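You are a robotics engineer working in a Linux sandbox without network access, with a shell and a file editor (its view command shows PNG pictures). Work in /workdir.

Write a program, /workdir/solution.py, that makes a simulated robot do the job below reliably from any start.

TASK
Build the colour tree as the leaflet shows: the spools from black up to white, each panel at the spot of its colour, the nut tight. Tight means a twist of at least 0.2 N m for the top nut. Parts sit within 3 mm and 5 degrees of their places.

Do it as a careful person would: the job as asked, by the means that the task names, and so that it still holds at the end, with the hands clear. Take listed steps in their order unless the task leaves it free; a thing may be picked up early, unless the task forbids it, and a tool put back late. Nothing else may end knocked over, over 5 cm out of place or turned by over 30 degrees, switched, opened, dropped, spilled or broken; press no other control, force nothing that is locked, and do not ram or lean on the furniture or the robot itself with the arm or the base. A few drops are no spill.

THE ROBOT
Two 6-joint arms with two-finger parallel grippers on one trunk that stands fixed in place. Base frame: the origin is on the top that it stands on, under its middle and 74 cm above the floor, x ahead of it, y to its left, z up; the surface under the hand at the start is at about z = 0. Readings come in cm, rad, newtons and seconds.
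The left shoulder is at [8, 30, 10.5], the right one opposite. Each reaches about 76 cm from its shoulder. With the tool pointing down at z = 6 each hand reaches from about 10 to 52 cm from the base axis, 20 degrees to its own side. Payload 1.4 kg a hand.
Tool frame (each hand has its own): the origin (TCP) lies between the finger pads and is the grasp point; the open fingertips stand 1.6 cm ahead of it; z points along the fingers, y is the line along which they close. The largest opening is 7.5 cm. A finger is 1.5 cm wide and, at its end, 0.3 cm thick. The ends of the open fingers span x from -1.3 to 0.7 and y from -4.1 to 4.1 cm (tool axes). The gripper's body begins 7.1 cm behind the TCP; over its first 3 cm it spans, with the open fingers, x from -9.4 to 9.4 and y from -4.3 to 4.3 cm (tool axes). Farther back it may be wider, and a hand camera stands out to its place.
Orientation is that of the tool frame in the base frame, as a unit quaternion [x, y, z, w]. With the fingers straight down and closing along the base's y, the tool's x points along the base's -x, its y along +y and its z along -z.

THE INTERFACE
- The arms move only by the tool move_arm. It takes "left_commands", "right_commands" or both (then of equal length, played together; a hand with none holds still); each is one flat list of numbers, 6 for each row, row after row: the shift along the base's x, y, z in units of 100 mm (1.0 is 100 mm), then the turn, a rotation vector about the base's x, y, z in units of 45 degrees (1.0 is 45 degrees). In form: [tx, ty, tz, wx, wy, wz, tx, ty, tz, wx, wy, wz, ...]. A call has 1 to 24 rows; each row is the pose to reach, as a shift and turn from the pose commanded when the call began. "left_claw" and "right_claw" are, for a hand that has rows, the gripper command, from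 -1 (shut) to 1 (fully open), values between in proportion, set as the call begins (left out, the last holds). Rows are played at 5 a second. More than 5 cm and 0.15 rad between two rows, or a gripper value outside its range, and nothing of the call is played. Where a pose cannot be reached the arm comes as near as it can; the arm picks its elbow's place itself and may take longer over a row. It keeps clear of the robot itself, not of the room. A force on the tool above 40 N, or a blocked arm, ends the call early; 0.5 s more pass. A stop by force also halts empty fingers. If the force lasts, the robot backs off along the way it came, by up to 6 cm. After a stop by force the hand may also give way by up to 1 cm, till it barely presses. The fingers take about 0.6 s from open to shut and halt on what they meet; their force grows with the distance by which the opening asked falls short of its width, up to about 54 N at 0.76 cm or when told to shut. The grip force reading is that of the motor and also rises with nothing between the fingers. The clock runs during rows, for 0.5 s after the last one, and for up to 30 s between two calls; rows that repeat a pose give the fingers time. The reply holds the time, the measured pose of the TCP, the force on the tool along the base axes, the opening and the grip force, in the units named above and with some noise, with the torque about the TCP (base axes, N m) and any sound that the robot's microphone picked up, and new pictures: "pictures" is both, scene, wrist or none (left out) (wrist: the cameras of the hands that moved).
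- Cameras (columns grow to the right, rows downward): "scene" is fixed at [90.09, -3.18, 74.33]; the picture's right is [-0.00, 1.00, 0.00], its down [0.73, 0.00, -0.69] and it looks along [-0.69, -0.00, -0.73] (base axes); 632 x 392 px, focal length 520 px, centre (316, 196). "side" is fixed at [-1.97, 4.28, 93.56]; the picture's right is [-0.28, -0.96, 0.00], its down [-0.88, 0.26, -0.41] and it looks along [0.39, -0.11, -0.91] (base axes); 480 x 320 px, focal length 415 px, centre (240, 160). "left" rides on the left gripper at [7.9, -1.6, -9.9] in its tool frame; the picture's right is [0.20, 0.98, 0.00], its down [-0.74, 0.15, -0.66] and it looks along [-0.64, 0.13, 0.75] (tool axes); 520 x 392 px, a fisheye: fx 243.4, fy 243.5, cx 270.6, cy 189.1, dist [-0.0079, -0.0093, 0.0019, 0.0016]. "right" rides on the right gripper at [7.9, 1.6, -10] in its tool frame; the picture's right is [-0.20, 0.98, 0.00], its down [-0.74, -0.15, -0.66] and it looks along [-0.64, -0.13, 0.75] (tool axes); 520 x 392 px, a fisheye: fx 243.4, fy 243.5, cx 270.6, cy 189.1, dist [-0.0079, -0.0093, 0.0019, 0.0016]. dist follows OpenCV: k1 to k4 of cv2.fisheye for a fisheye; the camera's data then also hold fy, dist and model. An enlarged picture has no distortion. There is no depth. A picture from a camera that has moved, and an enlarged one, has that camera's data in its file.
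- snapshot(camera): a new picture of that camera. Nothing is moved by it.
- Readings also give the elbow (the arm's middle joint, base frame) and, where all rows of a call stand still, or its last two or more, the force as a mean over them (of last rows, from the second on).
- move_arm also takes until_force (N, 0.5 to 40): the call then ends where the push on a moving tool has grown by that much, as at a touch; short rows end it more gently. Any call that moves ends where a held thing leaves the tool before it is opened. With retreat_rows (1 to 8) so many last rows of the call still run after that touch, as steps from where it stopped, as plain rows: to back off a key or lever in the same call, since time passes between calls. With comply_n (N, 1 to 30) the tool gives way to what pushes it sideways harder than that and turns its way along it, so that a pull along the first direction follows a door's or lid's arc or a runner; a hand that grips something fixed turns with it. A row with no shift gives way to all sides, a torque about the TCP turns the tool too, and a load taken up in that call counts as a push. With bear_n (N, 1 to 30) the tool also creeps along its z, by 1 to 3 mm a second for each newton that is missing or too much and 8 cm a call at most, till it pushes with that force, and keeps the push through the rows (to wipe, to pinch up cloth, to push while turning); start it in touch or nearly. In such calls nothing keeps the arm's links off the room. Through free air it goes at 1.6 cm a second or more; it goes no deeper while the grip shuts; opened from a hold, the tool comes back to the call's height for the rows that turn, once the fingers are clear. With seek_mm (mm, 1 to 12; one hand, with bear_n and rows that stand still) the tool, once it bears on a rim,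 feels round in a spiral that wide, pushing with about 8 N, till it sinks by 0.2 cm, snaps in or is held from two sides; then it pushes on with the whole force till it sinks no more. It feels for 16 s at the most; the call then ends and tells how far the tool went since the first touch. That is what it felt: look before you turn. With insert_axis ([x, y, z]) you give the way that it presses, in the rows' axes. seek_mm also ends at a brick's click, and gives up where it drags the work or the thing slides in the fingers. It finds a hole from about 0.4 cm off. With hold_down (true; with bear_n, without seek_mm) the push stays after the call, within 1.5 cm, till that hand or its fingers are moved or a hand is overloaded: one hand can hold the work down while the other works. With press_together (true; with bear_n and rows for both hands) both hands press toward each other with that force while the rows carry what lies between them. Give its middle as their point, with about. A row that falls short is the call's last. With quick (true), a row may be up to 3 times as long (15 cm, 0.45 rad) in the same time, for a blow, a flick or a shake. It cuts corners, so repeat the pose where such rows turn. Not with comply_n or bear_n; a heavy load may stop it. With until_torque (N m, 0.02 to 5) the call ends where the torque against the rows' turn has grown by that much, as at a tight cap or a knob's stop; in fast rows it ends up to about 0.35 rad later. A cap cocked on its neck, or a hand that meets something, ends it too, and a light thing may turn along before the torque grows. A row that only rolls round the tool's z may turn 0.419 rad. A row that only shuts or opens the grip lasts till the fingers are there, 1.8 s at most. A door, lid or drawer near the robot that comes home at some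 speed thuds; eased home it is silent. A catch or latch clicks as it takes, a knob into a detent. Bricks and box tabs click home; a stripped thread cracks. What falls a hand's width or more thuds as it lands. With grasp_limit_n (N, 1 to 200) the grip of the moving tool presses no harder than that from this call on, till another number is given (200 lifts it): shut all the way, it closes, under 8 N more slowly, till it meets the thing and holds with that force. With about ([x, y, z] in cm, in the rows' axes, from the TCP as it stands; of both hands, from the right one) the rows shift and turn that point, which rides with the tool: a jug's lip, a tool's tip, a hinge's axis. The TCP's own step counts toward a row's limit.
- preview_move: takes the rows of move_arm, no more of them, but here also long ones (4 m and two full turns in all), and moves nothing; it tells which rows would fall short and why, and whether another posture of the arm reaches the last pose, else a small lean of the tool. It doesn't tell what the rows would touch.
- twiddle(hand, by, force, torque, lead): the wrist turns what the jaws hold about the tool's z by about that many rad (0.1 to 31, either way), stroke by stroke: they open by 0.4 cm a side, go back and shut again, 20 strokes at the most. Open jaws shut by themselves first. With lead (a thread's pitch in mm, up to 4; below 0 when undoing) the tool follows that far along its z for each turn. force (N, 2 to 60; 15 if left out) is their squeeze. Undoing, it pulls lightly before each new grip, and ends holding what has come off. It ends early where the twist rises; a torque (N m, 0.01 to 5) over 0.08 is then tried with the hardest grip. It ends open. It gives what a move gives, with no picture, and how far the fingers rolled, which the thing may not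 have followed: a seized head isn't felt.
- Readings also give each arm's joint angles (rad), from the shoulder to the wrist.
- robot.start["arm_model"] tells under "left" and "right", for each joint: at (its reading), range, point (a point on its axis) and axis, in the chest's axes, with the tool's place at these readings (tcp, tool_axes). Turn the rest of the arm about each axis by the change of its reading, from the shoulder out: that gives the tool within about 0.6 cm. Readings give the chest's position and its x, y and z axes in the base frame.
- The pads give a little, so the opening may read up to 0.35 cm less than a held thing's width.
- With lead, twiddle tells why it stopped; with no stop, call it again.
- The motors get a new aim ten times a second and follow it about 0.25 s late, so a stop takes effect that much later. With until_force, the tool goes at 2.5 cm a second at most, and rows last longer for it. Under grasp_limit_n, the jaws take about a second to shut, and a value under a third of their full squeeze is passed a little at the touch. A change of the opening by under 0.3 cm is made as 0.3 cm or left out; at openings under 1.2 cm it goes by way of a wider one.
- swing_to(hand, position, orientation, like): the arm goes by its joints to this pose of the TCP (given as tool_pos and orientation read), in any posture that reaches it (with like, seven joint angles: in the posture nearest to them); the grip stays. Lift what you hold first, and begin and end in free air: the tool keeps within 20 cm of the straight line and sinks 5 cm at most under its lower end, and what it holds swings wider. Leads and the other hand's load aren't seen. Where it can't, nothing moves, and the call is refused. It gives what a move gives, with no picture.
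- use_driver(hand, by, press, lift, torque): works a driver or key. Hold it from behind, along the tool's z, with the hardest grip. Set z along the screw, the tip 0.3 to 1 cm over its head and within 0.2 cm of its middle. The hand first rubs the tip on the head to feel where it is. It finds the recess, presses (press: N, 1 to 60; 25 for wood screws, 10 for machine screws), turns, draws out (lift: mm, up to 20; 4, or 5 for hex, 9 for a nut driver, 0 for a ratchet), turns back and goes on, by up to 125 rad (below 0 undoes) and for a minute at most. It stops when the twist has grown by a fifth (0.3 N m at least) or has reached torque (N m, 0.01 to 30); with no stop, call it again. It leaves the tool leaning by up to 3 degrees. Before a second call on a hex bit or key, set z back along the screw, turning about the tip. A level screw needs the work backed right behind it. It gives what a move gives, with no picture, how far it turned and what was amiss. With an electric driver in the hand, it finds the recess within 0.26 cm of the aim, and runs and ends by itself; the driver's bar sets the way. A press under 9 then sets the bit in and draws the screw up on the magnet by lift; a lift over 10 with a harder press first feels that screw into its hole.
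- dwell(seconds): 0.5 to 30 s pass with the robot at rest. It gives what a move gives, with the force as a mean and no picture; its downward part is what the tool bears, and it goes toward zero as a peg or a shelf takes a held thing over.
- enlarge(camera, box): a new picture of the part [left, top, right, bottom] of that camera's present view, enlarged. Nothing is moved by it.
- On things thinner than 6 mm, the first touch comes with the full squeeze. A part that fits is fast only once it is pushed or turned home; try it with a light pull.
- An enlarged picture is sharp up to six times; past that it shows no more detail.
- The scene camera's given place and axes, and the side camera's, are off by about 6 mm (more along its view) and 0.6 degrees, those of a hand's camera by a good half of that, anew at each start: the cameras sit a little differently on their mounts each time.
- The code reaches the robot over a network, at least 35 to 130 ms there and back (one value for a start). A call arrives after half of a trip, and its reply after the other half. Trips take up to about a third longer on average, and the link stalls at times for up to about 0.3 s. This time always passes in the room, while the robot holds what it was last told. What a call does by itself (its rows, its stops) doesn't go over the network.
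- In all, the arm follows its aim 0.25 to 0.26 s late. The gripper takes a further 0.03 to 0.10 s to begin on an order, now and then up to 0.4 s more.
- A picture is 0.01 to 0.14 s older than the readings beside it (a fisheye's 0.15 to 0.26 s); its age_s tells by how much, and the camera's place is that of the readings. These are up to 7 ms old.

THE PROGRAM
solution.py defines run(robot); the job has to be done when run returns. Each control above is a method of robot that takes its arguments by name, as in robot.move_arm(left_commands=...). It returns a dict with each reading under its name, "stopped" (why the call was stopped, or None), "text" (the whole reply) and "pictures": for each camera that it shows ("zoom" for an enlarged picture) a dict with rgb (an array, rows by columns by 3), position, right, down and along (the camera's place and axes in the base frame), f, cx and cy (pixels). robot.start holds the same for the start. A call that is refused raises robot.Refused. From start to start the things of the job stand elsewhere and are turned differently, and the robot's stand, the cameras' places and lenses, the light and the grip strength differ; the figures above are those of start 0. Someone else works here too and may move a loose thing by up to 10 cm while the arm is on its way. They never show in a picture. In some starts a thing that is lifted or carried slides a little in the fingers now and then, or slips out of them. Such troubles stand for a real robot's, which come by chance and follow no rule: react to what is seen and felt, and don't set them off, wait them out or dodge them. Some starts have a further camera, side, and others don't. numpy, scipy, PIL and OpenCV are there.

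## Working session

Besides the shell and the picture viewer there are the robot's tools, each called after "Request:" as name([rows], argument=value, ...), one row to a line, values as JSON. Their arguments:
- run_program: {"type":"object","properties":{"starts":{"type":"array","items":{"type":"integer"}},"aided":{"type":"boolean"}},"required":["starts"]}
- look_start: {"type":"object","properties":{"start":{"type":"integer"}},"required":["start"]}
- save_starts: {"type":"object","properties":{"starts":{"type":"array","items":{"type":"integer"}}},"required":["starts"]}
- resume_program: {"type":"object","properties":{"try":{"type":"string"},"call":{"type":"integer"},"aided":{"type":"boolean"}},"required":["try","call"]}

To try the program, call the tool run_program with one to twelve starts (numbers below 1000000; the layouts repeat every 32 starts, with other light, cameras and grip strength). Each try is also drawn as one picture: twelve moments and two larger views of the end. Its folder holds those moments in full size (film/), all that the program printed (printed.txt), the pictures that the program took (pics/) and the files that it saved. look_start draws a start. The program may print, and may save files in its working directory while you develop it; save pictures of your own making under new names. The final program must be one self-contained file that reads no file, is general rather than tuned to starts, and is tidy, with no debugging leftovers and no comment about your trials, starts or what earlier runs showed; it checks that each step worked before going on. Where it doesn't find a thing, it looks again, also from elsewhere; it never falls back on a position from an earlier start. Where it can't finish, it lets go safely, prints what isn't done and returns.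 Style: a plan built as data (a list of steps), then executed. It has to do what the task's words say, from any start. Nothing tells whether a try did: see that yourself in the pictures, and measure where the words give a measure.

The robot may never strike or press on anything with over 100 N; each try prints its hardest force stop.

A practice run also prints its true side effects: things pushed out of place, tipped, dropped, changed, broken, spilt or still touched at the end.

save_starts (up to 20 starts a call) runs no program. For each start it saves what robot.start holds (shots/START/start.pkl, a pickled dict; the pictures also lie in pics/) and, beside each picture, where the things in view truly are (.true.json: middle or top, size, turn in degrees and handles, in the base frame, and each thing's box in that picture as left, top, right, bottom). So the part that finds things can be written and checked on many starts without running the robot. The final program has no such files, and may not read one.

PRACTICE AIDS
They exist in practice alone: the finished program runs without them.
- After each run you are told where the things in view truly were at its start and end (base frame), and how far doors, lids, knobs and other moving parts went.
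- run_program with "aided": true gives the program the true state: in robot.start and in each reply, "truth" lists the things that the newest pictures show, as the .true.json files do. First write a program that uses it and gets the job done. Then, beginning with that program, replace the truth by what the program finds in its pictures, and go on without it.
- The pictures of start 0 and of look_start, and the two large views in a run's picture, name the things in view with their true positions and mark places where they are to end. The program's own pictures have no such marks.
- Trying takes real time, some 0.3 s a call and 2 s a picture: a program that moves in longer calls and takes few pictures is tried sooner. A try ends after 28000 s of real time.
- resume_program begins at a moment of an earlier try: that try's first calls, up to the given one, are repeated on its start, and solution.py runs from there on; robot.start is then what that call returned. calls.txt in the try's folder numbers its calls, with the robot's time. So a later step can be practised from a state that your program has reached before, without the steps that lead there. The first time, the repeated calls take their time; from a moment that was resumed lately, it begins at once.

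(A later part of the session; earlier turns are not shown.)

```bash
cd /workdir && cat src/a_head.py src/b_geom.py src/c_kin.py
```

```text
"""Builds the colour tree: five spools, six panels, the top disc and the nut.

Lengths are in cm and poses are 4x4 matrices in the base frame. The heavy foot is the
reference: each hand finds its own true pose from pictures of it, and a part is steered
to its place by what the hand's camera sees of both.
"""
import collections
import contextlib
import functools
import itertools

import cv2
import numpy as np
from scipy.ndimage import maximum_filter, minimum_filter1d
from scipy.optimize import linear_sum_assignment
from scipy.spatial import ConvexHull
from scipy.spatial.transform import Rotation


# ---------------------------------------------------------------- geometry

X, Y, Z = np.eye(3)
DEG = np.pi / 180
norm = np.linalg.norm


def rx(a):
    c, s = np.cos(a), np.sin(a)
    return np.array([[1, 0, 0], [0, c, -s], [0, s, c]])


def ry(a):
    c, s = np.cos(a), np.sin(a)
    return np.array([[c, 0, s], [0, 1, 0], [-s, 0, c]])


def rz(a):
    c, s = np.cos(a), np.sin(a)
    return np.array([[c, -s, 0], [s, c, 0], [0, 0, 1]])


def pose(p=(0, 0, 0), R=np.eye(3)):
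    """A frame at p with the axes R, or a stack of such frames."""
    T = np.zeros(np.broadcast_shapes(np.shape(p)[:-1], np.shape(R)[:-2]) + (4, 4))
    T[..., :3, :3], T[..., :3, 3], T[..., 3, 3] = R, p, 1
    return T


def inv(T):
    return pose(-T[:3, :3].T @ T[:3, 3], T[:3, :3].T)


def at(T, points):
    """The points, given in the frame T; for a stack of frames, a stack of results."""
    origin = T[..., None, :3, 3] if T.ndim > 2 else T[:3, 3]
    return np.asarray(points, float) @ T[..., :3, :3].swapaxes(-1, -2) + origin


def unit(v):
    return v / (norm(v, axis=-1, keepdims=True) + 1e-12)


def wrap(a):
    return (a + np.pi) % (2 * np.pi) - np.pi


def heading(v):
    return np.arctan2(v[1], v[0])


def turn(w):
    return cv2.Rodrigues(np.asarray(w, float))[0]


def rotvec(R):
    return Rotation.from_matrix(R).as_rotvec()


def lean(T):
    return np.arccos(np.clip(T[2, 2], -1, 1))


def shifted(T, d):
    return pose(d) @ T


def nudged(T, d):
    """T turned about its own origin by d[:3] and shifted by d[3:]."""
    return pose(T[:3, 3] + d[3:], turn(d[:3]) @ T[:3, :3])


def gap(A, B):
    """The nudge that takes B to A."""
    return np.r_[rotvec(A[:3, :3] @ B[:3, :3].T), A[:3, 3] - B[:3, 3]]


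def between(A, B, shift, angle):
    """Evenly spaced poses after A and up to B, no farther apart than given."""
    way = gap(B, A)
    count = int(max(norm(way[3:]) / shift, norm(way[:3]) / angle)) + 1
    return np.array([nudged(A, way * k / count) for k in range(1, count + 1)])


def swung(T, w, centre):
    R = turn(w)
    return pose(centre - R @ centre, R) @ T


def doubt(T, shift=0.0, tilt=0.0, pivot=None, axes=np.eye(3)):
    """Covariance of a nudge of T: shifts along the axes, and turns about them at pivot."""
    arm = T[:3, 3] - (T[:3, 3] if pivot is None else pivot)
    turns = (axes * tilt).T
    rows = np.r_[np.c_[turns, np.cross(turns, arm)], np.c_[np.zeros((3, 3)), (axes * shift).T]]
    return rows.T @ rows + 1e-10 * np.eye(6)


def carried(cov, A, B):
    """The doubt about B that comes of a doubt about A, if the two move as one."""
    M = np.eye(6)
    M[3:, :3] = np.cross(np.eye(3), B[:3, 3] - A[:3, 3]).T
    return M @ cov @ M.T


BEVELS = unit(np.array([d for d in itertools.product((-1, 0, 1), repeat=3) if 0 < np.abs(d).sum() < 3]))


class Solid:
    """A convex body, given by its corners."""

    def __init__(self, corners, planes=None):
        self.corners = np.array(corners, float)
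        if planes is None:
            normals = np.unique(np.r_[ConvexHull(self.corners).equations[:, :3], BEVELS].round(4), axis=0)
            planes = np.c_[normals, -(self.corners @ normals.T).max(0)]
        self.planes = planes
        self.centre = self.corners.mean(0)
        self.radius = norm(self.corners - self.centre, axis=1).max()

    def moved(self, T):
        return Solid(at(T, self.corners), self.planes @ inv(T))

    def distance(self, points):
        return (self.planes[:, :3] @ points.T + self.planes[:, 3:]).max(0)

    def hides(self, points, eye):
        rate = self.planes[:, :3] @ (eye - points).T
        rate[np.abs(rate) < 1e-9] = 1e-9
        t = -(self.planes[:, :3] @ points.T + self.planes[:, 3:]) / rate
        return np.where(rate < 0, t, 0).max(0).clip(0) < np.where(rate > 0, t, 1).min(0).clip(None, 1)


def box(low, high):
    return Solid(list(itertools.product(*zip(low, high))))


def drum(radius, z0, z1, x=0.0, y=0.0):
    return Solid([(x + radius * np.cos(a), y + radius * np.sin(a), z)
                  for a in np.arange(16) * np.pi / 8 for z in (z0, z1)])


def moved(solids, T):
    return [solid.moved(T) for solid in solids]


def hidden(points, eye, solids, slack=0.12):
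    """Which of the points lie behind any of the solids."""
    ends = points + unit(eye - points) * slack
    middle = ends.mean(0)
    spread = norm(ends - middle, axis=1).max()
    out = np.zeros(len(points), bool)
    for solid in solids:
        share = np.clip((solid.centre - eye) @ (middle - eye) / norm(middle - eye) ** 2, 0, 1)
        between = norm(eye + share * (middle - eye) - solid.centre) < solid.radius + spread
        if between and solid.distance(eye[None])[0] > 1.5:
            out |= solid.hides(ends, eye)
    return out


def clearance(points, radii, solids, enough=4.0):
    """For each set of balls (..., n, 3), its least distance from the solids."""
    flat = points.reshape(-1, 3)
    radii = np.broadcast_to(radii, points.shape[:-1]).ravel()
    least = np.full(len(flat), enough)
    low, high = flat.min(0), flat.max(0)
    for solid in solids:
        reach = solid.radius + enough
        if norm(solid.centre - solid.centre.clip(low, high)) < reach + radii.max():
            d = flat - solid.centre
            near = np.flatnonzero(np.einsum('ij,ij->i', d, d) < (reach + radii) ** 2)
            least[near] = np.minimum(least[near], solid.distance(flat[near]) - radii[near])
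    return least.reshape(points.shape[:-1]).min(-1)


# ---------------------------------------------------------------- the parts

COLOURS = ('red', 'orange', 'yellow', 'green', 'blue', 'purple')
# Each colour's hue, how far that may vary, and the least strength that it has on a panel.
TINT = dict(red=(6, 13, 0.38), orange=(22, 12, 0.53), yellow=(43, 14, 0.48),
            green=(122, 40, 0.24), blue=(218, 30, 0.3), purple=(285, 42, 0.16))
CELLS = dict(red=(3, 5, 5, 3, 2), orange=(3, 3, 5, 5, 3), yellow=(3, 3, 3, 4, 5),
             green=(3, 4, 5, 4, 2), blue=(4, 5, 4, 3, 2), purple=(5, 4, 3, 3, 2))
CELL_W, CELL_H, TAB_W, TAB_H, THICK = 1.5, 2.4, 3.5, 1.5, 0.5
SPOOLS = ('black', 'dark grey', 'middle grey', 'light grey', 'white')
RADIUS = dict(zip(SPOOLS, (1.9, 1.775, 1.65, 1.525, 1.4)), disc=2.8, nut=1.4)
HEIGHT = dict(dict.fromkeys(SPOOLS, 2.4), disc=0.8, nut=1.7)
# The outline (radius, height) of each turned part, from the mouth of its bore below to that above.
PROFILE = {name: [(0.57, 0), (r - 0.1, 0), (r, 0.1), (r, h - 0.1), (r - 0.1, h), (0.57, h)]
           for name, r, h in zip(RADIUS, RADIUS.values(), HEIGHT.values())}
COLLAR_R, COLLAR_H = 0.8, 0.6
PROFILE['nut'] = [(0.48, 0), (COLLAR_R, 0), (COLLAR_R, COLLAR_H), (1.33, COLLAR_H), (1.4, 0.67), (1.4, 1.63),
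                  (1.33, 1.7), (0.48, 1.7)]
FOOT_R, FOOT_H, SPOT_AT, SPOT_R = 8.0, 2.6, 6.83, 0.8
SLOT_AT, SLOT_L, SLOT_W, SLOT_FLOOR = 3.91, 3.6, 0.56, 1.08
ROD_R, ROD_TOP = 0.4, 16.3
SEAT = dict(zip(HEIGHT, itertools.accumulate(HEIGHT.values(), initial=FOOT_H)))


def panel_boxes(colour):
    """A panel as boxes (low, high). Origin: middle of the tab's end; x outward, z up."""
    x0, y = -TAB_W / 2, THICK / 2
    boxes = [((x0, -y, 0), (-x0, y, TAB_H))]
    row = 0
    for cells, run in itertools.groupby(CELLS[colour]):
        top = row + len(list(run))
        boxes.append(((x0, -y, TAB_H + row * CELL_H), (x0 + cells * CELL_W, y, TAB_H + top * CELL_H)))
        row = top
    return np.array(boxes)


def panel_outline(colour):
    """The corners (x, z) of a panel, anticlockwise."""
    corners = [(-TAB_W / 2, 0)]
    for low, high in panel_boxes(colour):
        corners += [(high[0], low[2]), (high[0], high[2])]
    return np.array(corners + [(-TAB_W / 2, corners[-1][1])])


def slot_pose(foot, colour):
    R = rz(COLOURS.index(colour) * np.pi / 3)
    return foot @ pose(R @ [SLOT_AT, 0, SLOT_FLOOR], R)


SHAPE = {name: [drum(RADIUS[name], 0, HEIGHT[name])] for name in RADIUS}
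SHAPE.update({colour: [box(*b) for b in panel_boxes(colour)] for colour in COLOURS})
SHAPE['nut'] = [drum(COLLAR_R, 0, COLLAR_H), drum(RADIUS['nut'], COLLAR_H, HEIGHT['nut'])]
SHAPE['foot'] = [drum(FOOT_R, 0, FOOT_H), drum(ROD_R, FOOT_H, ROD_TOP)]
STAND_FLOOR = 0.6
STAND = [box((-4, -3.1, -STAND_FLOOR), (5.5, 3.1, 1.6))]


def corners(name, T):
    return at(T, np.concatenate([solid.corners for solid in SHAPE[name]]))


def resting_doubt(name, T, shift):
    if name in COLOURS:
        return doubt(T, [shift, shift, 0.1], np.radians([3, 1, 7]), axes=T[:3, :3])
    return doubt(T, [shift, shift, 0.03], 0.1 * DEG)


# ---------------------------------------------------------------- the robot's shape and reach

BASES = dict(left=(6, 30, 10.5), right=(6, -30, 10.5))
UPPER_ARM, FOREARM, FOREARM_BEND, WRIST_LINK = 26.4, 25.225, 0.2402, 7.4
WRIST = np.array([-4.4, 0, -16.63])
LINKS = ((0, 0, 0), (2, 0, 0), (0, 0, UPPER_ARM), ry(-FOREARM_BEND) @ Z * FOREARM, (0, 0, WRIST_LINK), (0, 0, 0))
AXES = (2, 1, 1, 1, 0, 2)
LOW = np.array([-2.58, -1.535, 0.035, -1.535, -1.535, -2.059])
HIGH = np.array([2.58, 2.059, 3.054, 1.535, 1.535, 2.059])
LEVERS = np.array([40, 45, 38, 28, 22, 14])
FULL_OPENING, FINGERTIP = 7.5, 1.6
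# Cuts through a finger in the tool frame: z, least x, greatest x, thickness.
FINGER = np.array([(-6.5, -10, 0.8, 4), (-5.3, -9, 0.8, 3.2), (-4, -6, 0.8, 2.2), (-2, -4, 0.8, 1.2),
                   (0, -2.2, 0.75, 0.6), (FINGERTIP, -0.8, 0.7, 0.3)])


def chain(base, q):
    """The frames of the six links and of the tool, for one posture or a stack of them."""
    q = np.asarray(q, float)
    frames = [base]
    for joint, (axis, link) in enumerate(zip(AXES, LINKS)):
        a, b = (axis + 1) % 3, (axis + 2) % 3
        T = np.tile(pose(link), q.shape[:-1] + (1, 1))
        T[..., a, a] = T[..., b, b] = np.cos(q[..., joint])
        T[..., b, a] = np.sin(q[..., joint])
        T[..., a, b] = -T[..., b, a]
        frames.append(frames[-1] @ T)
    return frames[1:] + [frames[-1] @ pose(-WRIST)]


def posture(base, T):
    """The joint angles for a tool pose, or a stack of them; too far a pose gets a straight elbow."""
    T = inv(base) @ T
    R, w = T[..., :3, :3], T[..., :3, :3] @ WRIST + T[..., :3, 3]
    yaw = np.arctan2(w[..., 1], w[..., 0])
    c, s = np.cos(yaw)[..., None], np.sin(yaw)[..., None]
    ahead, beside = c * R[..., 0, :] + s * R[..., 1, :], c * R[..., 1, :] - s * R[..., 0, :]
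    pitch = np.arctan2(ahead[..., 2], R[..., 2, 2])
    r = np.hypot(w[..., 0], w[..., 1]) - LINKS[1][0] - WRIST_LINK * np.sin(pitch)
    z = w[..., 2] - WRIST_LINK * np.cos(pitch)
    elbow = np.arccos(np.clip((r * r + z * z - UPPER_ARM ** 2 - FOREARM ** 2) / (2 * UPPER_ARM * FOREARM), -1, 1))
    shoulder = np.arctan2(r, z) - np.arctan2(FOREARM * np.sin(elbow), UPPER_ARM + FOREARM * np.cos(elbow))
    elbow = elbow + FOREARM_BEND
    return np.stack([yaw, shoulder, elbow, wrap(pitch - shoulder - elbow),
                     -np.arcsin(beside[..., 2].clip(-1, 1)), np.arctan2(beside[..., 0], beside[..., 1])], -1)


def beads(a, b, radius):
    """Balls (x, y, z, radius) that fill the rod from a to b."""
    n = int(norm(np.subtract(b, a)) / (1.3 * radius)) + 2
    return np.c_[np.linspace(a, b, n), np.full(n, radius)]


@functools.lru_cache
def hand_balls(opening, camera_y):
    balls = [beads((-4.4, 0, -11), (-4.4, 0, -18), 3.2), beads((0, 0, -12), (6.5, camera_y, -11.5), 1.1),
             [(8.3, camera_y, -10.5, 2.0)]]
    balls += [beads((x, -4.2, -7.3), (x, 4.2, -7.3), 1.7) for x in (-8.2, -5.6, -3, -0.6)]
    for z in (1.3, 0.7, 0, -0.8, -1.6, -2.5, -3.6, -5.1):
        x0, x1, thick = (np.interp(z, FINGER[:, 0], FINGER[:, k]) for k in (1, 2, 3))
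        r = max(0.3, thick / 2)
        for y in np.array([-0.5, 0.5]) * (opening + thick):
            balls.append(beads((x0 + r, y, z), (x1 - r, y, z), r))
    return np.concatenate(balls)


@functools.lru_cache
def hand_solids(opening, camera_y):
    solids = [Solid([(x, side * (opening / 2 + y), z) for z, x0, x1, thick in cuts
                     for x in (x0, x1) for y in (0, thick)])
              for side in (-1, 1) for cuts in (FINGER[:3], FINGER[2:])]
    return solids + [box((-9.5, -5.5, -8.6), (0.8, 5.5, -6)), drum(3, -20, -8.6, x=-4.4),
                     box((-1.5, -1.6, -13.2), (6, 1.6, -10.8))]


@functools.lru_cache
def load_balls(name):
    if name in COLOURS:
        r = THICK / 2
        return np.concatenate([beads((x, 0, low[2] + r), (x, 0, high[2] - r), 0.6) * [1, 1, 1, r / 0.6]
                               for low, high in panel_boxes(name) for x in np.linspace(low[0] + r, high[0] - r, 7)])
    rim = [(RADIUS[name] - 0.5) * rz(a) @ X for a in np.arange(12) * np.pi / 6] + [0 * X]
    return np.concatenate([beads(p + 0.4 * Z, p + (HEIGHT[name] - 0.4) * Z, 0.55) for p in rim])


CAMERA_BOX = box((-1.7, -1.7, -3), (1.7, 1.7, -0.2))
# The links as rods: frame, one end, other end, radius.
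RODS = ((1, (0, 0, 13), (0, 0, UPPER_ARM), 4.5), (2, (-4, 0, 3), LINKS[3], 4.2), (3, (0, 0, 0), (-4, 0, 2), 3.8),
        (3, (-7.3, 0, WRIST_LINK), (0, 0, WRIST_LINK), 3.6))
LINK_BALLS = [(frame, beads(a, b, r)) for frame, a, b, r in RODS]
LINK_SOLIDS = [(frame, Solid([np.add(end, r * d) for end in (a, b) for d in BEVELS])) for frame, a, b, r in RODS]
TABLE = box((-60, -120, -10), (120, 120, 0))
# The space that the arms stay out of while they do not know what stands on the table: all but that at their feet.
UNKNOWN = [box((24, -90, 0), (70, 90, 16)), *(box((0, y, 0), (24, y1, 16)) for y, y1 in ((-90, -48), (-12, 12), (48, 90))),
           box((0, -90, 0), (24, 90, 5))]
# The mast and the arms' feet.
FIXTURES = [drum(4.8, 0, 7), drum(2.6, 7, 90), *(drum(5, 0, z + 3, x, y) for x, y, z in BASES.values())]
# About where the robot's controller, going by its readings, does not let an arm go.
KEEP_OUT = [drum(9, 0, 14, -3), *(drum(8.5, 0, 14, 3.6, y) for _, y, _ in BASES.values())]


def leaflet_zone(left, right):
    """The space beyond the work in which the leaflet leans back."""
    return Solid([(x, y, z) for x, z in ((50, 0), (57, 28), (90, 28), (90, 0)) for y in (left, right)])


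def plan_path(start, goal, free, low, high, rounds=400):
    """Postures from start to goal whose straight links are all free, or None."""
    rng = np.random.default_rng(1)

    def link(a, b):
        n = int(np.abs((b - a) * LEVERS).sum() / 1.5) + 2
        return all(free(np.linspace(a, b, k)[1:]).all() for k in (min(n, 6), n))

    def branch(tree, index):
        return [] if index is None else branch(tree, tree[index][1]) + [tree[index][0]]

    def nearest(tree, q):
        return int(np.argmin([norm((node - q) * LEVERS) for node, _ in tree]))

    if link(start, goal):
        return [start, goal]
    trees = [(start, None)], [(goal, None)]
    for round_ in range(rounds):
        own, other = trees if round_ % 2 else trees[::-1]
        raised = own[0][0] - np.array([0, 1, rng.uniform(-1, 1), 0, 0, 0]) * rng.uniform(0.1, 0.7)
        wish = np.clip(raised if round_ < 30 else rng.uniform(low, high), low, high)
        i = 0 if round_ < 30 else nearest(own, wish)
        way = wish - own[i][0]
        new = own[i][0] + way * min(1, rng.uniform(5, 40) / norm(way * LEVERS + 1e-9))
        if link(own[i][0], new):
            own.append((new, i))
            j = nearest(other, new)
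            if link(new, other[j][0]):
                path = branch(own, len(own) - 1) + branch(other, j)[::-1]
                path = path if own is trees[0] else path[::-1]
                short = [0]
                while short[-1] < len(path) - 1:
                    i = short[-1]
                    short.append(next((k for k in range(len(path) - 1, i + 1, -1) if link(path[i], path[k])), i + 1))
                return [path[k] for k in short]
    return None
```

```bash
cd /workdir && cat src/d_vision.py
```

```text
# ---------------------------------------------------------------- pictures

class View:
    """A picture with its camera. `fix` takes the camera's given pose to the believed one."""

    def __init__(self, picture, fix=np.eye(4)):
        self.rgb = np.array(picture['rgb'], np.uint8)
        u, _, v = np.linalg.svd(np.c_[picture['right'], picture['down'], picture['along']])
        self.given = pose(picture['position'], u @ v)
        self.T = fix @ self.given
        self.f = np.array([picture['f'], picture.get('fy', picture['f'])], float)
        self.c = np.array([picture['cx'], picture['cy']]) - 0.5
        self.bend = np.r_[picture['dist'][::-1], 1] if picture.get('model') == 'fisheye' else None
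        self.size = np.array(self.rgb.shape[1::-1])

    @property
    def eye(self):
        return self.T[:3, 3]

    def pixel(self, points):
        P = (np.asarray(points, float) - self.eye) @ self.T[:3, :3]
        if self.bend is None:
            return P[..., :2] / np.maximum(P[..., 2:], 1e-3) * self.f + self.c
        r = norm(P[..., :2], axis=-1, keepdims=True) + 1e-9
        a = np.arctan2(r, P[..., 2:])
        return P[..., :2] / r * a * np.polyval(self.bend, a * a) * self.f + self.c

    def ray(self, pixels):
        m = (np.asarray(pixels, float) - self.c) / self.f
        if self.bend is None:
            return unit(np.concatenate([m, np.ones_like(m[..., :1])], -1)) @ self.T[:3, :3].T
        a = d = norm(m, axis=-1, keepdims=True) + 1e-9
        for _ in range(4):
            a = d / np.polyval(self.bend, a * a)
        return np.concatenate([m / d * np.sin(a), np.cos(a)], -1) @ self.T[:3, :3].T

    def on_level(self, pixels, z):
        d = self.ray(pixels)
        return self.eye + d * (z - self.eye[2]) / np.minimum(d[..., 2:], -1e-3)

    def holds(self, pixels, margin=2):
        inside = ((pixels > margin) & (pixels < self.size - 1 - margin)).all(-1)
        if self.bend is not None:
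            inside &= norm(pixels - self.size / 2, axis=-1) < 0.485 * self.size[0]
        return inside

    def colour(self, pixels, blur=0.7):
        return sample(blurred(self, blur), pixels)


@functools.lru_cache(8)
def blurred(view, blur):
    return cv2.GaussianBlur(np.float32(view.rgb), (0, 0), blur)


def sample(image, pixels):
    uv = np.asarray(pixels, np.float32)
    got = cv2.remap(image, uv.reshape(-1, uv.shape[-2], 2), None, cv2.INTER_LINEAR, borderMode=cv2.BORDER_REPLICATE)
    return got.reshape(uv.shape[:-1] + got.shape[2:])


def brightness(rgb):
    return np.log(rgb.mean(-1) + 10)


def likeness(rgb, colour):
    """How much of the colour there is in each pixel, from 0 to 1."""
    hsv = cv2.cvtColor(np.float32(rgb).reshape(-1, 1, 3), cv2.COLOR_RGB2HSV).reshape(rgb.shape)
    hue, width, _ = TINT[colour]
    off = np.square(((hsv[..., 0] - hue + 180) % 360 - 180) / width)
    return hsv[..., 1] * hsv[..., 2] / (hsv[..., 2] + 12) * np.exp(-0.5 * np.square(off.clip(0, 9)))


def contrast(kind, inner, outer):
    """How well two colours suit the two sides of an edge of this kind; about 1 is good."""
    if kind in COLOURS:
        tint = likeness(inner, kind) / min(0.2, 0.6 * TINT[kind][2])
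        gain = tint - likeness(outer, kind) / min(0.2, 0.6 * TINT[kind][2])
        return np.maximum(gain, contrast('any', inner, outer).clip(0, 1) * tint.clip(0, 1) * (0.7 + gain).clip(0, 0.7))
    if kind == 'any':
        step = np.log(inner + 10) - np.log(outer + 10)
        return np.hypot(step.mean(-1), 2 * (step[..., 0] - step[..., 2])) / 0.2
    step = brightness(inner) - brightness(outer)
    return dict(spot=step / 0.4, light=step / 0.12, dark=-step / 0.2)[kind]


# ---------------------------------------------------------------- edge models
# An edge is (kind, points, tangents, outward directions), in the frame of its thing.

def line_edge(kind, a, b, outward, step=0.4):
    a, b = np.array(a, float), np.array(b, float)
    n = max(2, int(round(norm(b - a) / step)))
    P = a + (b - a) * ((np.arange(n) + 0.75) / (n + 0.5))[:, None]
    return kind, P, np.tile(unit(b - a), (n, 1)), np.tile(np.array(outward, float), (n, 1))


def ring_edge(kind, centre, radius, n, keep=None):
    a = (np.arange(n) + 0.5) * 2 * np.pi / n
    out = np.c_[np.cos(a), np.sin(a), np.zeros(n)]
    P = np.array(centre, float) + radius * out
    use = np.ones(n, bool) if keep is None else keep(P, out)
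    return kind, P[use], np.cross(Z, out)[use], out[use]


def flank_edges(eye, radius, z0, z1, step=0.3):
    """The two outlines of an upright cylinder round the z axis."""
    half = np.arccos(min(1, radius / norm(eye[:2])))
    outs = [rz(heading(eye) + side * half) @ X for side in (-1, 1)]
    return [line_edge('any', o * radius + z0 * Z, o * radius + z1 * Z, o, step) for o in outs]


def slot_edges(middle, R, width):
    u, v = R[:, :2].T
    along, across = u * SLOT_L / 2, v * width / 2
    return [edge for s in (-1, 1) for edge in (
        line_edge('dark', middle - along + s * across, middle + along + s * across, s * v),
        line_edge('dark', middle + s * along - across / 2, middle + s * along + across / 2, s * u))]


def foot_edges(eye, filled):
    """The foot with its spots, its open slots and its rod."""
    edges = [ring_edge('any', FOOT_H * Z, FOOT_R - 0.08, 60, lambda P, o: ((eye - P) * o).sum(1) < -4),
             ring_edge('dark', 0.1 * Z, FOOT_R, 40, lambda P, o: ((eye - P) * o).sum(1) > 2),
             ring_edge('any', ROD_TOP * Z, 0.3, 12),
             *flank_edges(eye, ROD_R, FOOT_H + 0.3, ROD_TOP - 1.4, 0.4),
             *flank_edges(eye, ROD_R - 0.03, ROD_TOP - 1.3, ROD_TOP - 0.3, 0.2)]
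    for k, colour in enumerate(COLOURS):
        R = rz(k * np.pi / 3)
        edges.append(ring_edge('spot', R @ (SPOT_AT, 0, FOOT_H + 0.02), SPOT_R, 16))
        edges += [] if colour in filled else slot_edges(R @ (SLOT_AT, 0, FOOT_H), R, SLOT_W)
    return edges


def panel_edges(colour, eye):
    """The outline of a panel as seen from eye, and the pale lines between its cells."""
    near = np.sign(eye[1]) * THICK / 2 * Y
    face_seen = abs(eye[1]) > THICK / 2
    corners = np.insert(panel_outline(colour), 1, 0, axis=1)
    sides = list(zip(corners, np.roll(corners, -1, 0)))
    normals = [np.cross(Y, unit(b - a)) for a, b in sides]
    seen = [(eye - a) @ n > 0 for (a, _), n in zip(sides, normals)]
    edges = []
    for i, ((a, b), n) in enumerate(zip(sides, normals)):
        if seen[i]:
            edges.append(line_edge(colour, a - near, b - near, -unit(near) + n))
        if seen[i] != face_seen:
            edges.append(line_edge(colour, a + near, b + near, unit(near) + n))
        if seen[i] != seen[i - 1]:
            edges.append(line_edge(colour, a - 0.8 * near, a + 0.8 * near, n + normals[i - 1], 0.13))
    if face_seen:
        cells, x0 = CELLS[colour], -TAB_W / 2
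        for row in range(1, 5):
            a = np.array([x0, 0, TAB_H + row * CELL_H]) + near
            edges.append(line_edge('line', a + 0.2 * X, a + (min(cells[row - 1:row + 1]) * CELL_W - 0.2) * X, Z, 0.6))
        if abs(unit(eye - 7 * Z)[1]) > 0.3:
            for row, col in itertools.product(range(5), range(1, 5)):
                if col < cells[row]:
                    a = np.array([x0 + col * CELL_W, 0, TAB_H + row * CELL_H]) + near
                    edges.append(line_edge('line', a + 0.3 * Z, a + (CELL_H - 0.3) * Z, X, 0.9))
    return edges


def round_edges(name, eye):
    """The rims of a turned part that face the eye, and its flanks."""
    profile = np.array(PROFILE[name])
    normals = np.diff(profile, axis=0)[:, ::-1] * [1, -1]
    edges = [edge for (r, z0), (r1, z1) in zip(profile, profile[1:]) if r == r1
             for edge in flank_edges(eye, r, z0, z1, min(0.3, (z1 - z0) / 4))]
    for k, (r, z) in enumerate(profile):
        def seen(P, out):
            way = unit(eye - P)
            return (np.c_[(way * out).sum(1), way[:, 2]] @ unit(normals[max(k - 1, 0):k + 1]).T > 0.03).any(1)
        edges.append(ring_edge('any', z * Z, r, int(12 * r) + 10, seen))
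    return edges


def model_of(name):
    """A thing's edges as seen from an eye in its frame, with the solids that hide its own far side."""
    if name == 'empty slot':
        return lambda eye: (slot_edges(1.6 * Z, np.eye(3), 0.62), [])
    if name in COLOURS:
        return lambda eye: (panel_edges(name, eye), SHAPE[name])
    return lambda eye: (round_edges(name, eye), SHAPE[name] if name == 'nut' else [])


def tree_model(parts):
    """The foot with the parts that are on it, given by their poses in the foot's frame."""
    solids = SHAPE['foot'] + [solid for name, T in parts.items() for solid in moved(SHAPE[name], T)]
    shown = [name for name in COLOURS if name in parts] + [name for name in RADIUS if name in parts][-1:]

    def model(eye):
        edges = foot_edges(eye, parts)
        for name in shown:
            T = parts[name]
            edges += [(kind, at(T, P), D @ T[:3, :3].T, O @ T[:3, :3].T)
                      for kind, P, D, O in model_of(name)(at(inv(T), eye))[0]]
        return edges, solids
    return model


# ---------------------------------------------------------------- fitting models to pictures

class Samples:
    """The visible edge points of a model in one view, with how a nudge moves them."""

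    def __init__(self, view, model, T, blockers):
        edges, own = model(at(inv(T), view.eye))
        kinds = np.concatenate([[e[0]] * len(e[1]) for e in edges])
        P, D, O = (np.concatenate([e[k] for e in edges]) for k in (1, 2, 3))
        P, D, O = at(T, P), D @ T[:3, :3].T, O @ T[:3, :3].T
        uv = view.pixel(P)
        use = view.holds(uv, 4) & ((P - view.eye) @ view.T[:3, 2] > 1)
        use &= np.arange(len(P)) % np.ceil(0.5 / (norm(np.cross(D, unit(P - view.eye)), axis=1) + 0.05)) == 0
        use &= ~hidden(P, view.eye, moved(own, T) + list(blockers))
        P, D, O, self.uv, self.kinds = P[use], D[use], O[use], uv[use], kinds[use]
        slope = np.stack([view.pixel(P + 0.01 * e) - self.uv for e in np.eye(3)], -1) / 0.01
        self.along = unit(np.einsum('nij,nj->ni', slope, D))
        across = self.along[:, ::-1] * [1, -1]
        self.out = across * np.where(np.einsum('ni,nij,nj->n', across, slope, O) < 0, -1, 1)[:, None]
        self.J2 = np.concatenate([np.cross((P - T[:3, 3])[:, None], slope), slope], -1)
        self.J = np.einsum('ni,nij->nj', self.out, self.J2)
        self.view = view

    def response(self, uv, width, blur=0.7):
        """How well the picture suits each edge if it lay at uv (points, trials, 2)."""
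        step = self.out[:, None] * width
        inner, outer = self.view.colour(uv - step, blur), self.view.colour(uv + step, blur)
        got = np.zeros(uv.shape[:2], np.float32)
        for kind in set(self.kinds):
            k = self.kinds == kind
            if kind == 'line':
                middle = self.view.colour(uv[k], blur)
                got[k] = (np.log(middle.min(-1) + 10) - np.log(np.maximum(inner[k], outer[k]).min(-1) + 10)) / 0.15
            else:
                got[k] = contrast(kind, inner[k], outer[k])
        return got.clip(0, 1)

    def candidates(self, reach, count=3):
        """The best few edges along each point's normal: offsets in pixels, and weights."""
        s = np.arange(-reach - 1, reach + 1.1, 0.5)
        uv = self.uv[:, None] + self.out[:, None] * s[:, None]
        rgb = sum(self.view.colour(uv + self.along[:, None] * k) for k in (-1.2, 0, 1.2)) / 3
        slope = norm(np.roll(rgb, -1, 1) - np.roll(rgb, 1, 1), axis=-1)
        slope = np.where((self.kinds == 'line')[:, None], rgb.min(-1), slope)
        a, b, c = slope[:, 1:-3], slope[:, 2:-2], slope[:, 3:-1]
        near_best = cv2.dilate(slope, np.ones((1, 9), np.uint8))[:, 2:-2]
        uv = uv[:, 2:-2]
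        weight = self.response(uv, 2.0) * ((b >= a) & (b > c)) * self.view.holds(uv) * (b / (near_best + 1e-6)) ** 2
        offset = s[2:-2] + 0.25 * (a - c) / np.minimum(a - 2 * b + c, -1e-6)
        best = np.argsort(-weight * (1 - 0.2 * np.abs(s[2:-2]) / reach), 1)[:, :count]
        return np.take_along_axis(offset, best, 1), np.take_along_axis(weight, best, 1)


class Fit:
    """A pose found in pictures: `support` is the share of its visible edges that were met."""

    def __init__(self, T, cov, met=0.0, count=0, score=-np.inf):
        self.T, self.cov, self.count, self.score = T, cov, count, score
        self.support = met / max(count, 1)
        self.good = self.support > 0.4 and count > 25


def rough_poses(view, model, T, cov, blockers, count):
    """Slides the model over the picture and returns the poses at its best few places."""
    s = Samples(view, model, T, blockers)
    if len(s.uv) < 8:
        return []
    J = s.J2.mean(0)
    spread = J @ cov @ J.T
    reach = np.minimum(3 * np.sqrt(np.diag(spread)), 160)
    if reach.max() < 5:
        return []
    step = max(1.5, np.sqrt(reach.prod()) / 24)
    grid = np.stack(np.meshgrid(*[np.arange(-r, r + step, step) for r in reach]), -1)
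    nudges = grid.reshape(-1, 2) @ (cov @ J.T @ np.linalg.inv(spread)).T
    uv = s.uv[:, None] + np.einsum('nij,kj->nki', s.J2, nudges)
    score = (s.response(uv, max(2.0, step), round(0.5 * step, 1)) * view.holds(uv)).sum(0).reshape(grid.shape[:2])
    peaks = np.flatnonzero(score >= cv2.dilate(score, np.ones((5, 5), np.uint8)))
    return [nudged(T, nudges[k]) for k in peaks[np.argsort(-score.ravel()[peaks])][:count]]


def polish(views, model, T, prior, cov, blockers, reaches):
    """Pulls the model onto the edges near it, from many slightly different beginnings."""
    info = np.linalg.inv(cov)
    rng = np.random.default_rng(0)
    for reach in reaches:
        found = [s for s in (Samples(v, model, T, blockers) for v in views) if len(s.uv)]
        if sum(len(s.uv) for s in found) < 8:
            return Fit(prior, cov)
        J = np.concatenate([s.J for s in found])
        offset, weight = map(np.concatenate, zip(*[s.candidates(reach) for s in found]))
        home = gap(prior, T)
        wide = np.linalg.cholesky(np.linalg.inv(info + J.T @ J / len(J) * (5 / reach) ** 2))
        d = rng.standard_normal((24 if reach > 4 else 1, 6)) @ wide.T
        d[0] = 0
        for sigma in np.geomspace(max(1.0, reach / 3), 0.7, 8):
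            miss = offset - (d @ J.T)[..., None]
            w = weight * np.exp(-0.5 * (miss / sigma) ** 2)
            w = w / (w.sum(-1, keepdims=True) + 0.3) * 0.3 / sigma ** 2
            H = (J.T * w.sum(-1)[:, None]) @ J + info
            d = np.linalg.solve(H, ((w * offset).sum(-1) @ J + info @ home)[..., None])[..., 0]
        met = (weight * np.exp(-0.5 * (offset - (d @ J.T)[..., None]) ** 2)).max(-1).sum(-1)
        score = met - np.einsum('ki,ij,kj->k', d - home, info, d - home)
        k = score.argmax()
        T = nudged(T, d[k])
    return Fit(T, np.linalg.inv(H[k]), met[k], len(J), score[k])


def fit(views, model, prior, cov, blockers=(), tries=3):
    """The pose near `prior` at which a model suits the views best. The widest view comes first."""
    yaw = np.sqrt(cov[2, 2])
    guesses = [nudged(prior, k * cov[2] / yaw) for k in ((0, -1, 1, -2, 2) if yaw > 5 * DEG else (0,))]
    starts = [T for guess in guesses for T in [guess, *rough_poses(views[0], model, guess, cov, blockers, tries)]]
    best = max((polish(views[:1], model, T, prior, cov, blockers, (9, 4)) for T in starts), key=lambda f: f.score)
    return polish(views, model, best.T, prior, cov, blockers, (8, 4, 3) if len(views) > 1 else (3,))


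def learned(cov, slopes, prior, found, nudge):
    """What a fit, begun with the doubt `prior`, tells of unknowns that nudge its thing by `slopes`."""
    gain = cov @ slopes.T @ np.linalg.inv(prior)
    return gain @ nudge, cov - gain @ (prior - found.cov) @ gain.T


def refine(views, model, T, cov, blur, blockers, tries=3):
    """Betters a pose T and its doubt by views whose own errors blur it. Also gives the fit."""
    found = fit(views, model, T, cov + blur, blockers, tries)
    if found.good:
        step, cov = learned(cov, np.eye(6), cov + blur, found, gap(found.T, T))
        T = nudged(T, step)
    return T, cov, found
```

```bash
cd /workdir && cat src/e_find.py
```

```text
# ---------------------------------------------------------------- searching the table
# Pictures are redrawn as seen from above, at the heights where a thing shows a feature.
# A template is a list of (feature, height, points, weight), tried at every place and turn.

GRID = 0.4
PLACES = np.stack(np.meshgrid(np.arange(-4, 60, GRID), np.arange(-76, 76, GRID), indexing='ij'), -1)
# How much lighter and bluer than the table a part's top looks (logarithms), and the spread of each.
LOOK = {'black': (-0.58, 0.21, 0.2, 0.11), 'dark grey': (-0.23, 0.21, 0.15, 0.1), 'middle grey': (0.17, 0.21, 0.15, 0.1),
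        'light grey': (0.45, 0.22, 0.17, 0.1), 'white': (0.68, 0.24, 0.2, 0.11), 'disc': (0.48, 0.24, 0.22, 0.11),
        'nut': (0.1, -0.6, 0.5, 0.3), 'foot': (-0.45, 0.25, 0.3, 0.2)}


class Survey:
    """A view with its bird's-eye pictures; what the robot's arms hide in it is left out."""

    def __init__(self, view, arms):
        self.view, self.levels = view, {}
        coarse = np.stack(np.meshgrid(*[np.arange(3, n, 6) for n in view.size]), -1)
        covered = hidden(view.eye + 250 * view.ray(coarse.reshape(-1, 2)), view.eye, arms + FIXTURES)
        covered = cv2.dilate(np.uint8(covered.reshape(coarse.shape[:2])), np.ones((3, 3), np.uint8))
        self.covered = cv2.resize(covered, tuple(view.size), interpolation=cv2.INTER_NEAREST)
        rgb, weight = self.level(0.0)
        logs = np.log(rgb + np.float32(5))
        usual = np.median(logs[weight > 0], axis=0) if weight.any() else 0
        step = logs - usual
        plain = np.float32((weight > 0) & (np.ptp(step, axis=-1) < 0.1) & (np.abs(step[..., 1]) < 0.5))[..., None]
        self.table = np.float32(usual + cv2.blur(step * plain, (31, 31)) / (cv2.blur(plain, (31, 31))[..., None] + 0.02))

    def level(self, z):
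        """The picture drawn at this height, and how much each place in it counts."""
        if z not in self.levels:
            view, points = self.view, np.insert(PLACES, 2, z, axis=-1)
            uv, way = view.pixel(points), view.eye - points
            distance = norm(way, axis=-1)
            seen = view.holds(uv) & (way @ view.T[:3, 2] < 0) & (sample(self.covered, uv) == 0)
            weight = seen * (view.f[0] / distance / 6).clip(0, 1) * (way[..., 2] / distance * 2.5 - 0.5).clip(0, 1)
            self.levels[z] = np.uint8(view.colour(uv)), np.uint8(255 * weight)
        rgb, weight = self.levels[z]
        return rgb, weight / np.float32(255)

    def shade(self, z):
        """How much lighter and how much bluer than the table each place is."""
        step = np.log(self.level(z)[0] + np.float32(5)) - self.table
        return step.mean(-1), step[..., 2] - step[..., 0]

    def feature(self, name, z):
        """How much each place looks like a kind of part, or like a colour (name, least strength)."""
        if name not in LOOK:
            return (likeness(self.level(z)[0], name[0]) / name[1] * 2.5 - 2).clip(0, 1)
        (light, blue), (light_is, blue_is, light_by, blue_by) = self.shade(z), LOOK[name]
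        return np.exp(-0.5 * (((light - light_is) / light_by) ** 2 + ((blue - blue_is) / blue_by) ** 2))


def circles(*radii, centre=(0, 0)):
    a = np.arange(40) * np.pi / 20
    return np.concatenate([np.c_[np.cos(a), np.sin(a)] * r + centre for r in radii])


def round_template(name):
    r, z = RADIUS[name], 1.2 if name == 'nut' else HEIGHT[name]
    return [(name, z, circles(*np.linspace(0.75, r - 0.3, 4)), 1.3), (name, z, circles(r + 0.6, r + 1.1), -1.3),
            (name, z, circles(0.1), -0.3)]


def foot_template():
    template = [('foot', FOOT_H, circles(3, 4, 5), 0.3), ('foot', FOOT_H, circles(9.5), -0.3)]
    for k, colour in enumerate(COLOURS):
        spot = (rz(k * np.pi / 3) @ X * SPOT_AT)[:2]
        template += [((colour, 0.22), FOOT_H, circles(0.2, 0.45, centre=spot), 0.15),
                     ((colour, 0.22), FOOT_H, circles(1.5, centre=spot), -0.15)]
    return template


def standing_template(colour):
    def strip(x0, x1, y=0.0):
        return np.linspace((x0, y), (x1, y), 30) - (TAB_W / 2, 0)
    tint = colour, TINT[colour][2]
    template = [(tint, 15.5, strip(0, 4), -0.1)]
    for row, cells in enumerate(CELLS[colour]):
        z, end = round(STAND_FLOOR + TAB_H + (row + 0.5) * CELL_H, 1), cells * CELL_W
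        template += [(tint, z, strip(0.2, end - 0.2), 0.08 * cells),
                     (tint, z, np.r_[strip(-1.6, -0.4), strip(end + 0.4, end + 1.6)], -0.16),
                     (tint, z, np.r_[strip(0, end, -1.5), strip(0, end, 1.5)], -0.04 * cells)]
    return template


def sweep(surveys, template, turns=1, count=6):
    """The best few places and turns of a template on the table, as (score, pose)."""
    maps = {}
    for name, z in {part[:2] for part in template}:
        weights = [survey.level(z)[1] for survey in surveys]
        maps[name, z] = sum(s.feature(name, z) * w for s, w in zip(surveys, weights)) / (sum(weights) + 0.2)
    half = int(max(norm(part[2], axis=1).max() for part in template) / GRID) + 2
    scores = np.zeros((turns,) + PLACES.shape[:2], np.float32)
    for k, (key, image) in itertools.product(range(turns), maps.items()):
        kernel = np.zeros((2 * half + 1,) * 2, np.float32)
        for _, _, points, weight in (part for part in template if part[:2] == key):
            cells = np.rint(points @ rz(2 * np.pi * k / turns)[:2, :2].T / GRID).astype(int) + half
            np.add.at(kernel, tuple(cells.T), weight / len(points))
        scores[k] += cv2.filter2D(np.float32(image), -1, kernel, borderType=cv2.BORDER_CONSTANT)
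    best = np.argwhere((scores >= maximum_filter(scores, (turns // 4 + 1, 11, 11), mode='wrap')) & (scores > 0.1))
    best = best[np.argsort(-scores[tuple(best.T)])[:count]]
    return [(scores[k, i, j], pose((*PLACES[i, j], 0), rz(2 * np.pi * k / turns))) for k, i, j in best]


def examine(surveys, name, T, blockers):
    """Fits a part near T to the pictures that show that place best. Gives their support, and the pose."""
    cell = tuple(np.rint((T[:2, 3] - PLACES[0, 0]) / GRID).astype(int).clip(0, np.subtract(PLACES.shape[:2], 1)))

    def clarity(survey):
        sharpness = min(survey.view.f[0] / norm(survey.view.eye - T[:3, 3]), 20)
        weight = survey.level(HEIGHT.get(name, 8.1))[1][cell]
        return weight and weight * sharpness * (1 - hidden(corners(name, T), survey.view.eye, blockers).mean())

    cov, met, count = resting_doubt(name, T, 0.6), 0, 20
    for survey in sorted(filter(clarity, surveys), key=clarity)[:-6:-1]:
        blur = doubt(T, 0.35, 0.5 * DEG, survey.view.eye)
        T, cov, found = refine([survey.view], model_of(name), T, cov, blur, blockers, 1)
        met, count = met + found.support * found.count, count + found.count
    return met / count, T


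def find_panel(surveys, colour, blockers):
    """The pose of a panel that stands in a stand, or None."""
    best = 0.55, None
    for score, T in sweep(surveys, standing_template(colour), 48, 4):
        support, T = examine(surveys, colour, shifted(T, STAND_FLOOR * Z), blockers)
        best = max(best, (support + 0.5 * score, T), key=lambda pair: pair[0])
    return best[1]


def find_rounds(surveys, names, blockers):
    """The poses of the turned parts. The spools look alike, so the places are shared out among all."""
    places, worth, poses = [], np.zeros((len(names), 10 * len(names))), {}
    for row, name in enumerate(names):
        for score, T in sweep(surveys, round_template(name), count=10 if name == 'nut' else 6):
            if clearance(at(T, [0.5 * Z]), 0, blockers) > 0.5:
                support, T = examine(surveys, name, T, blockers)
                column = next((k for k, p in enumerate(places) if norm(p - T[:3, 3]) < 2), len(places))
                places += [T[:3, 3]] * (column == len(places))
                if support + 0.5 * score > max(worth[row, column], 0.72):
                    worth[row, column], poses[row, column] = support + 0.5 * score, T
    return {names[row]: poses[row, column] for row, column in zip(*linear_sum_assignment(-worth)) if worth[row, column]}
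```

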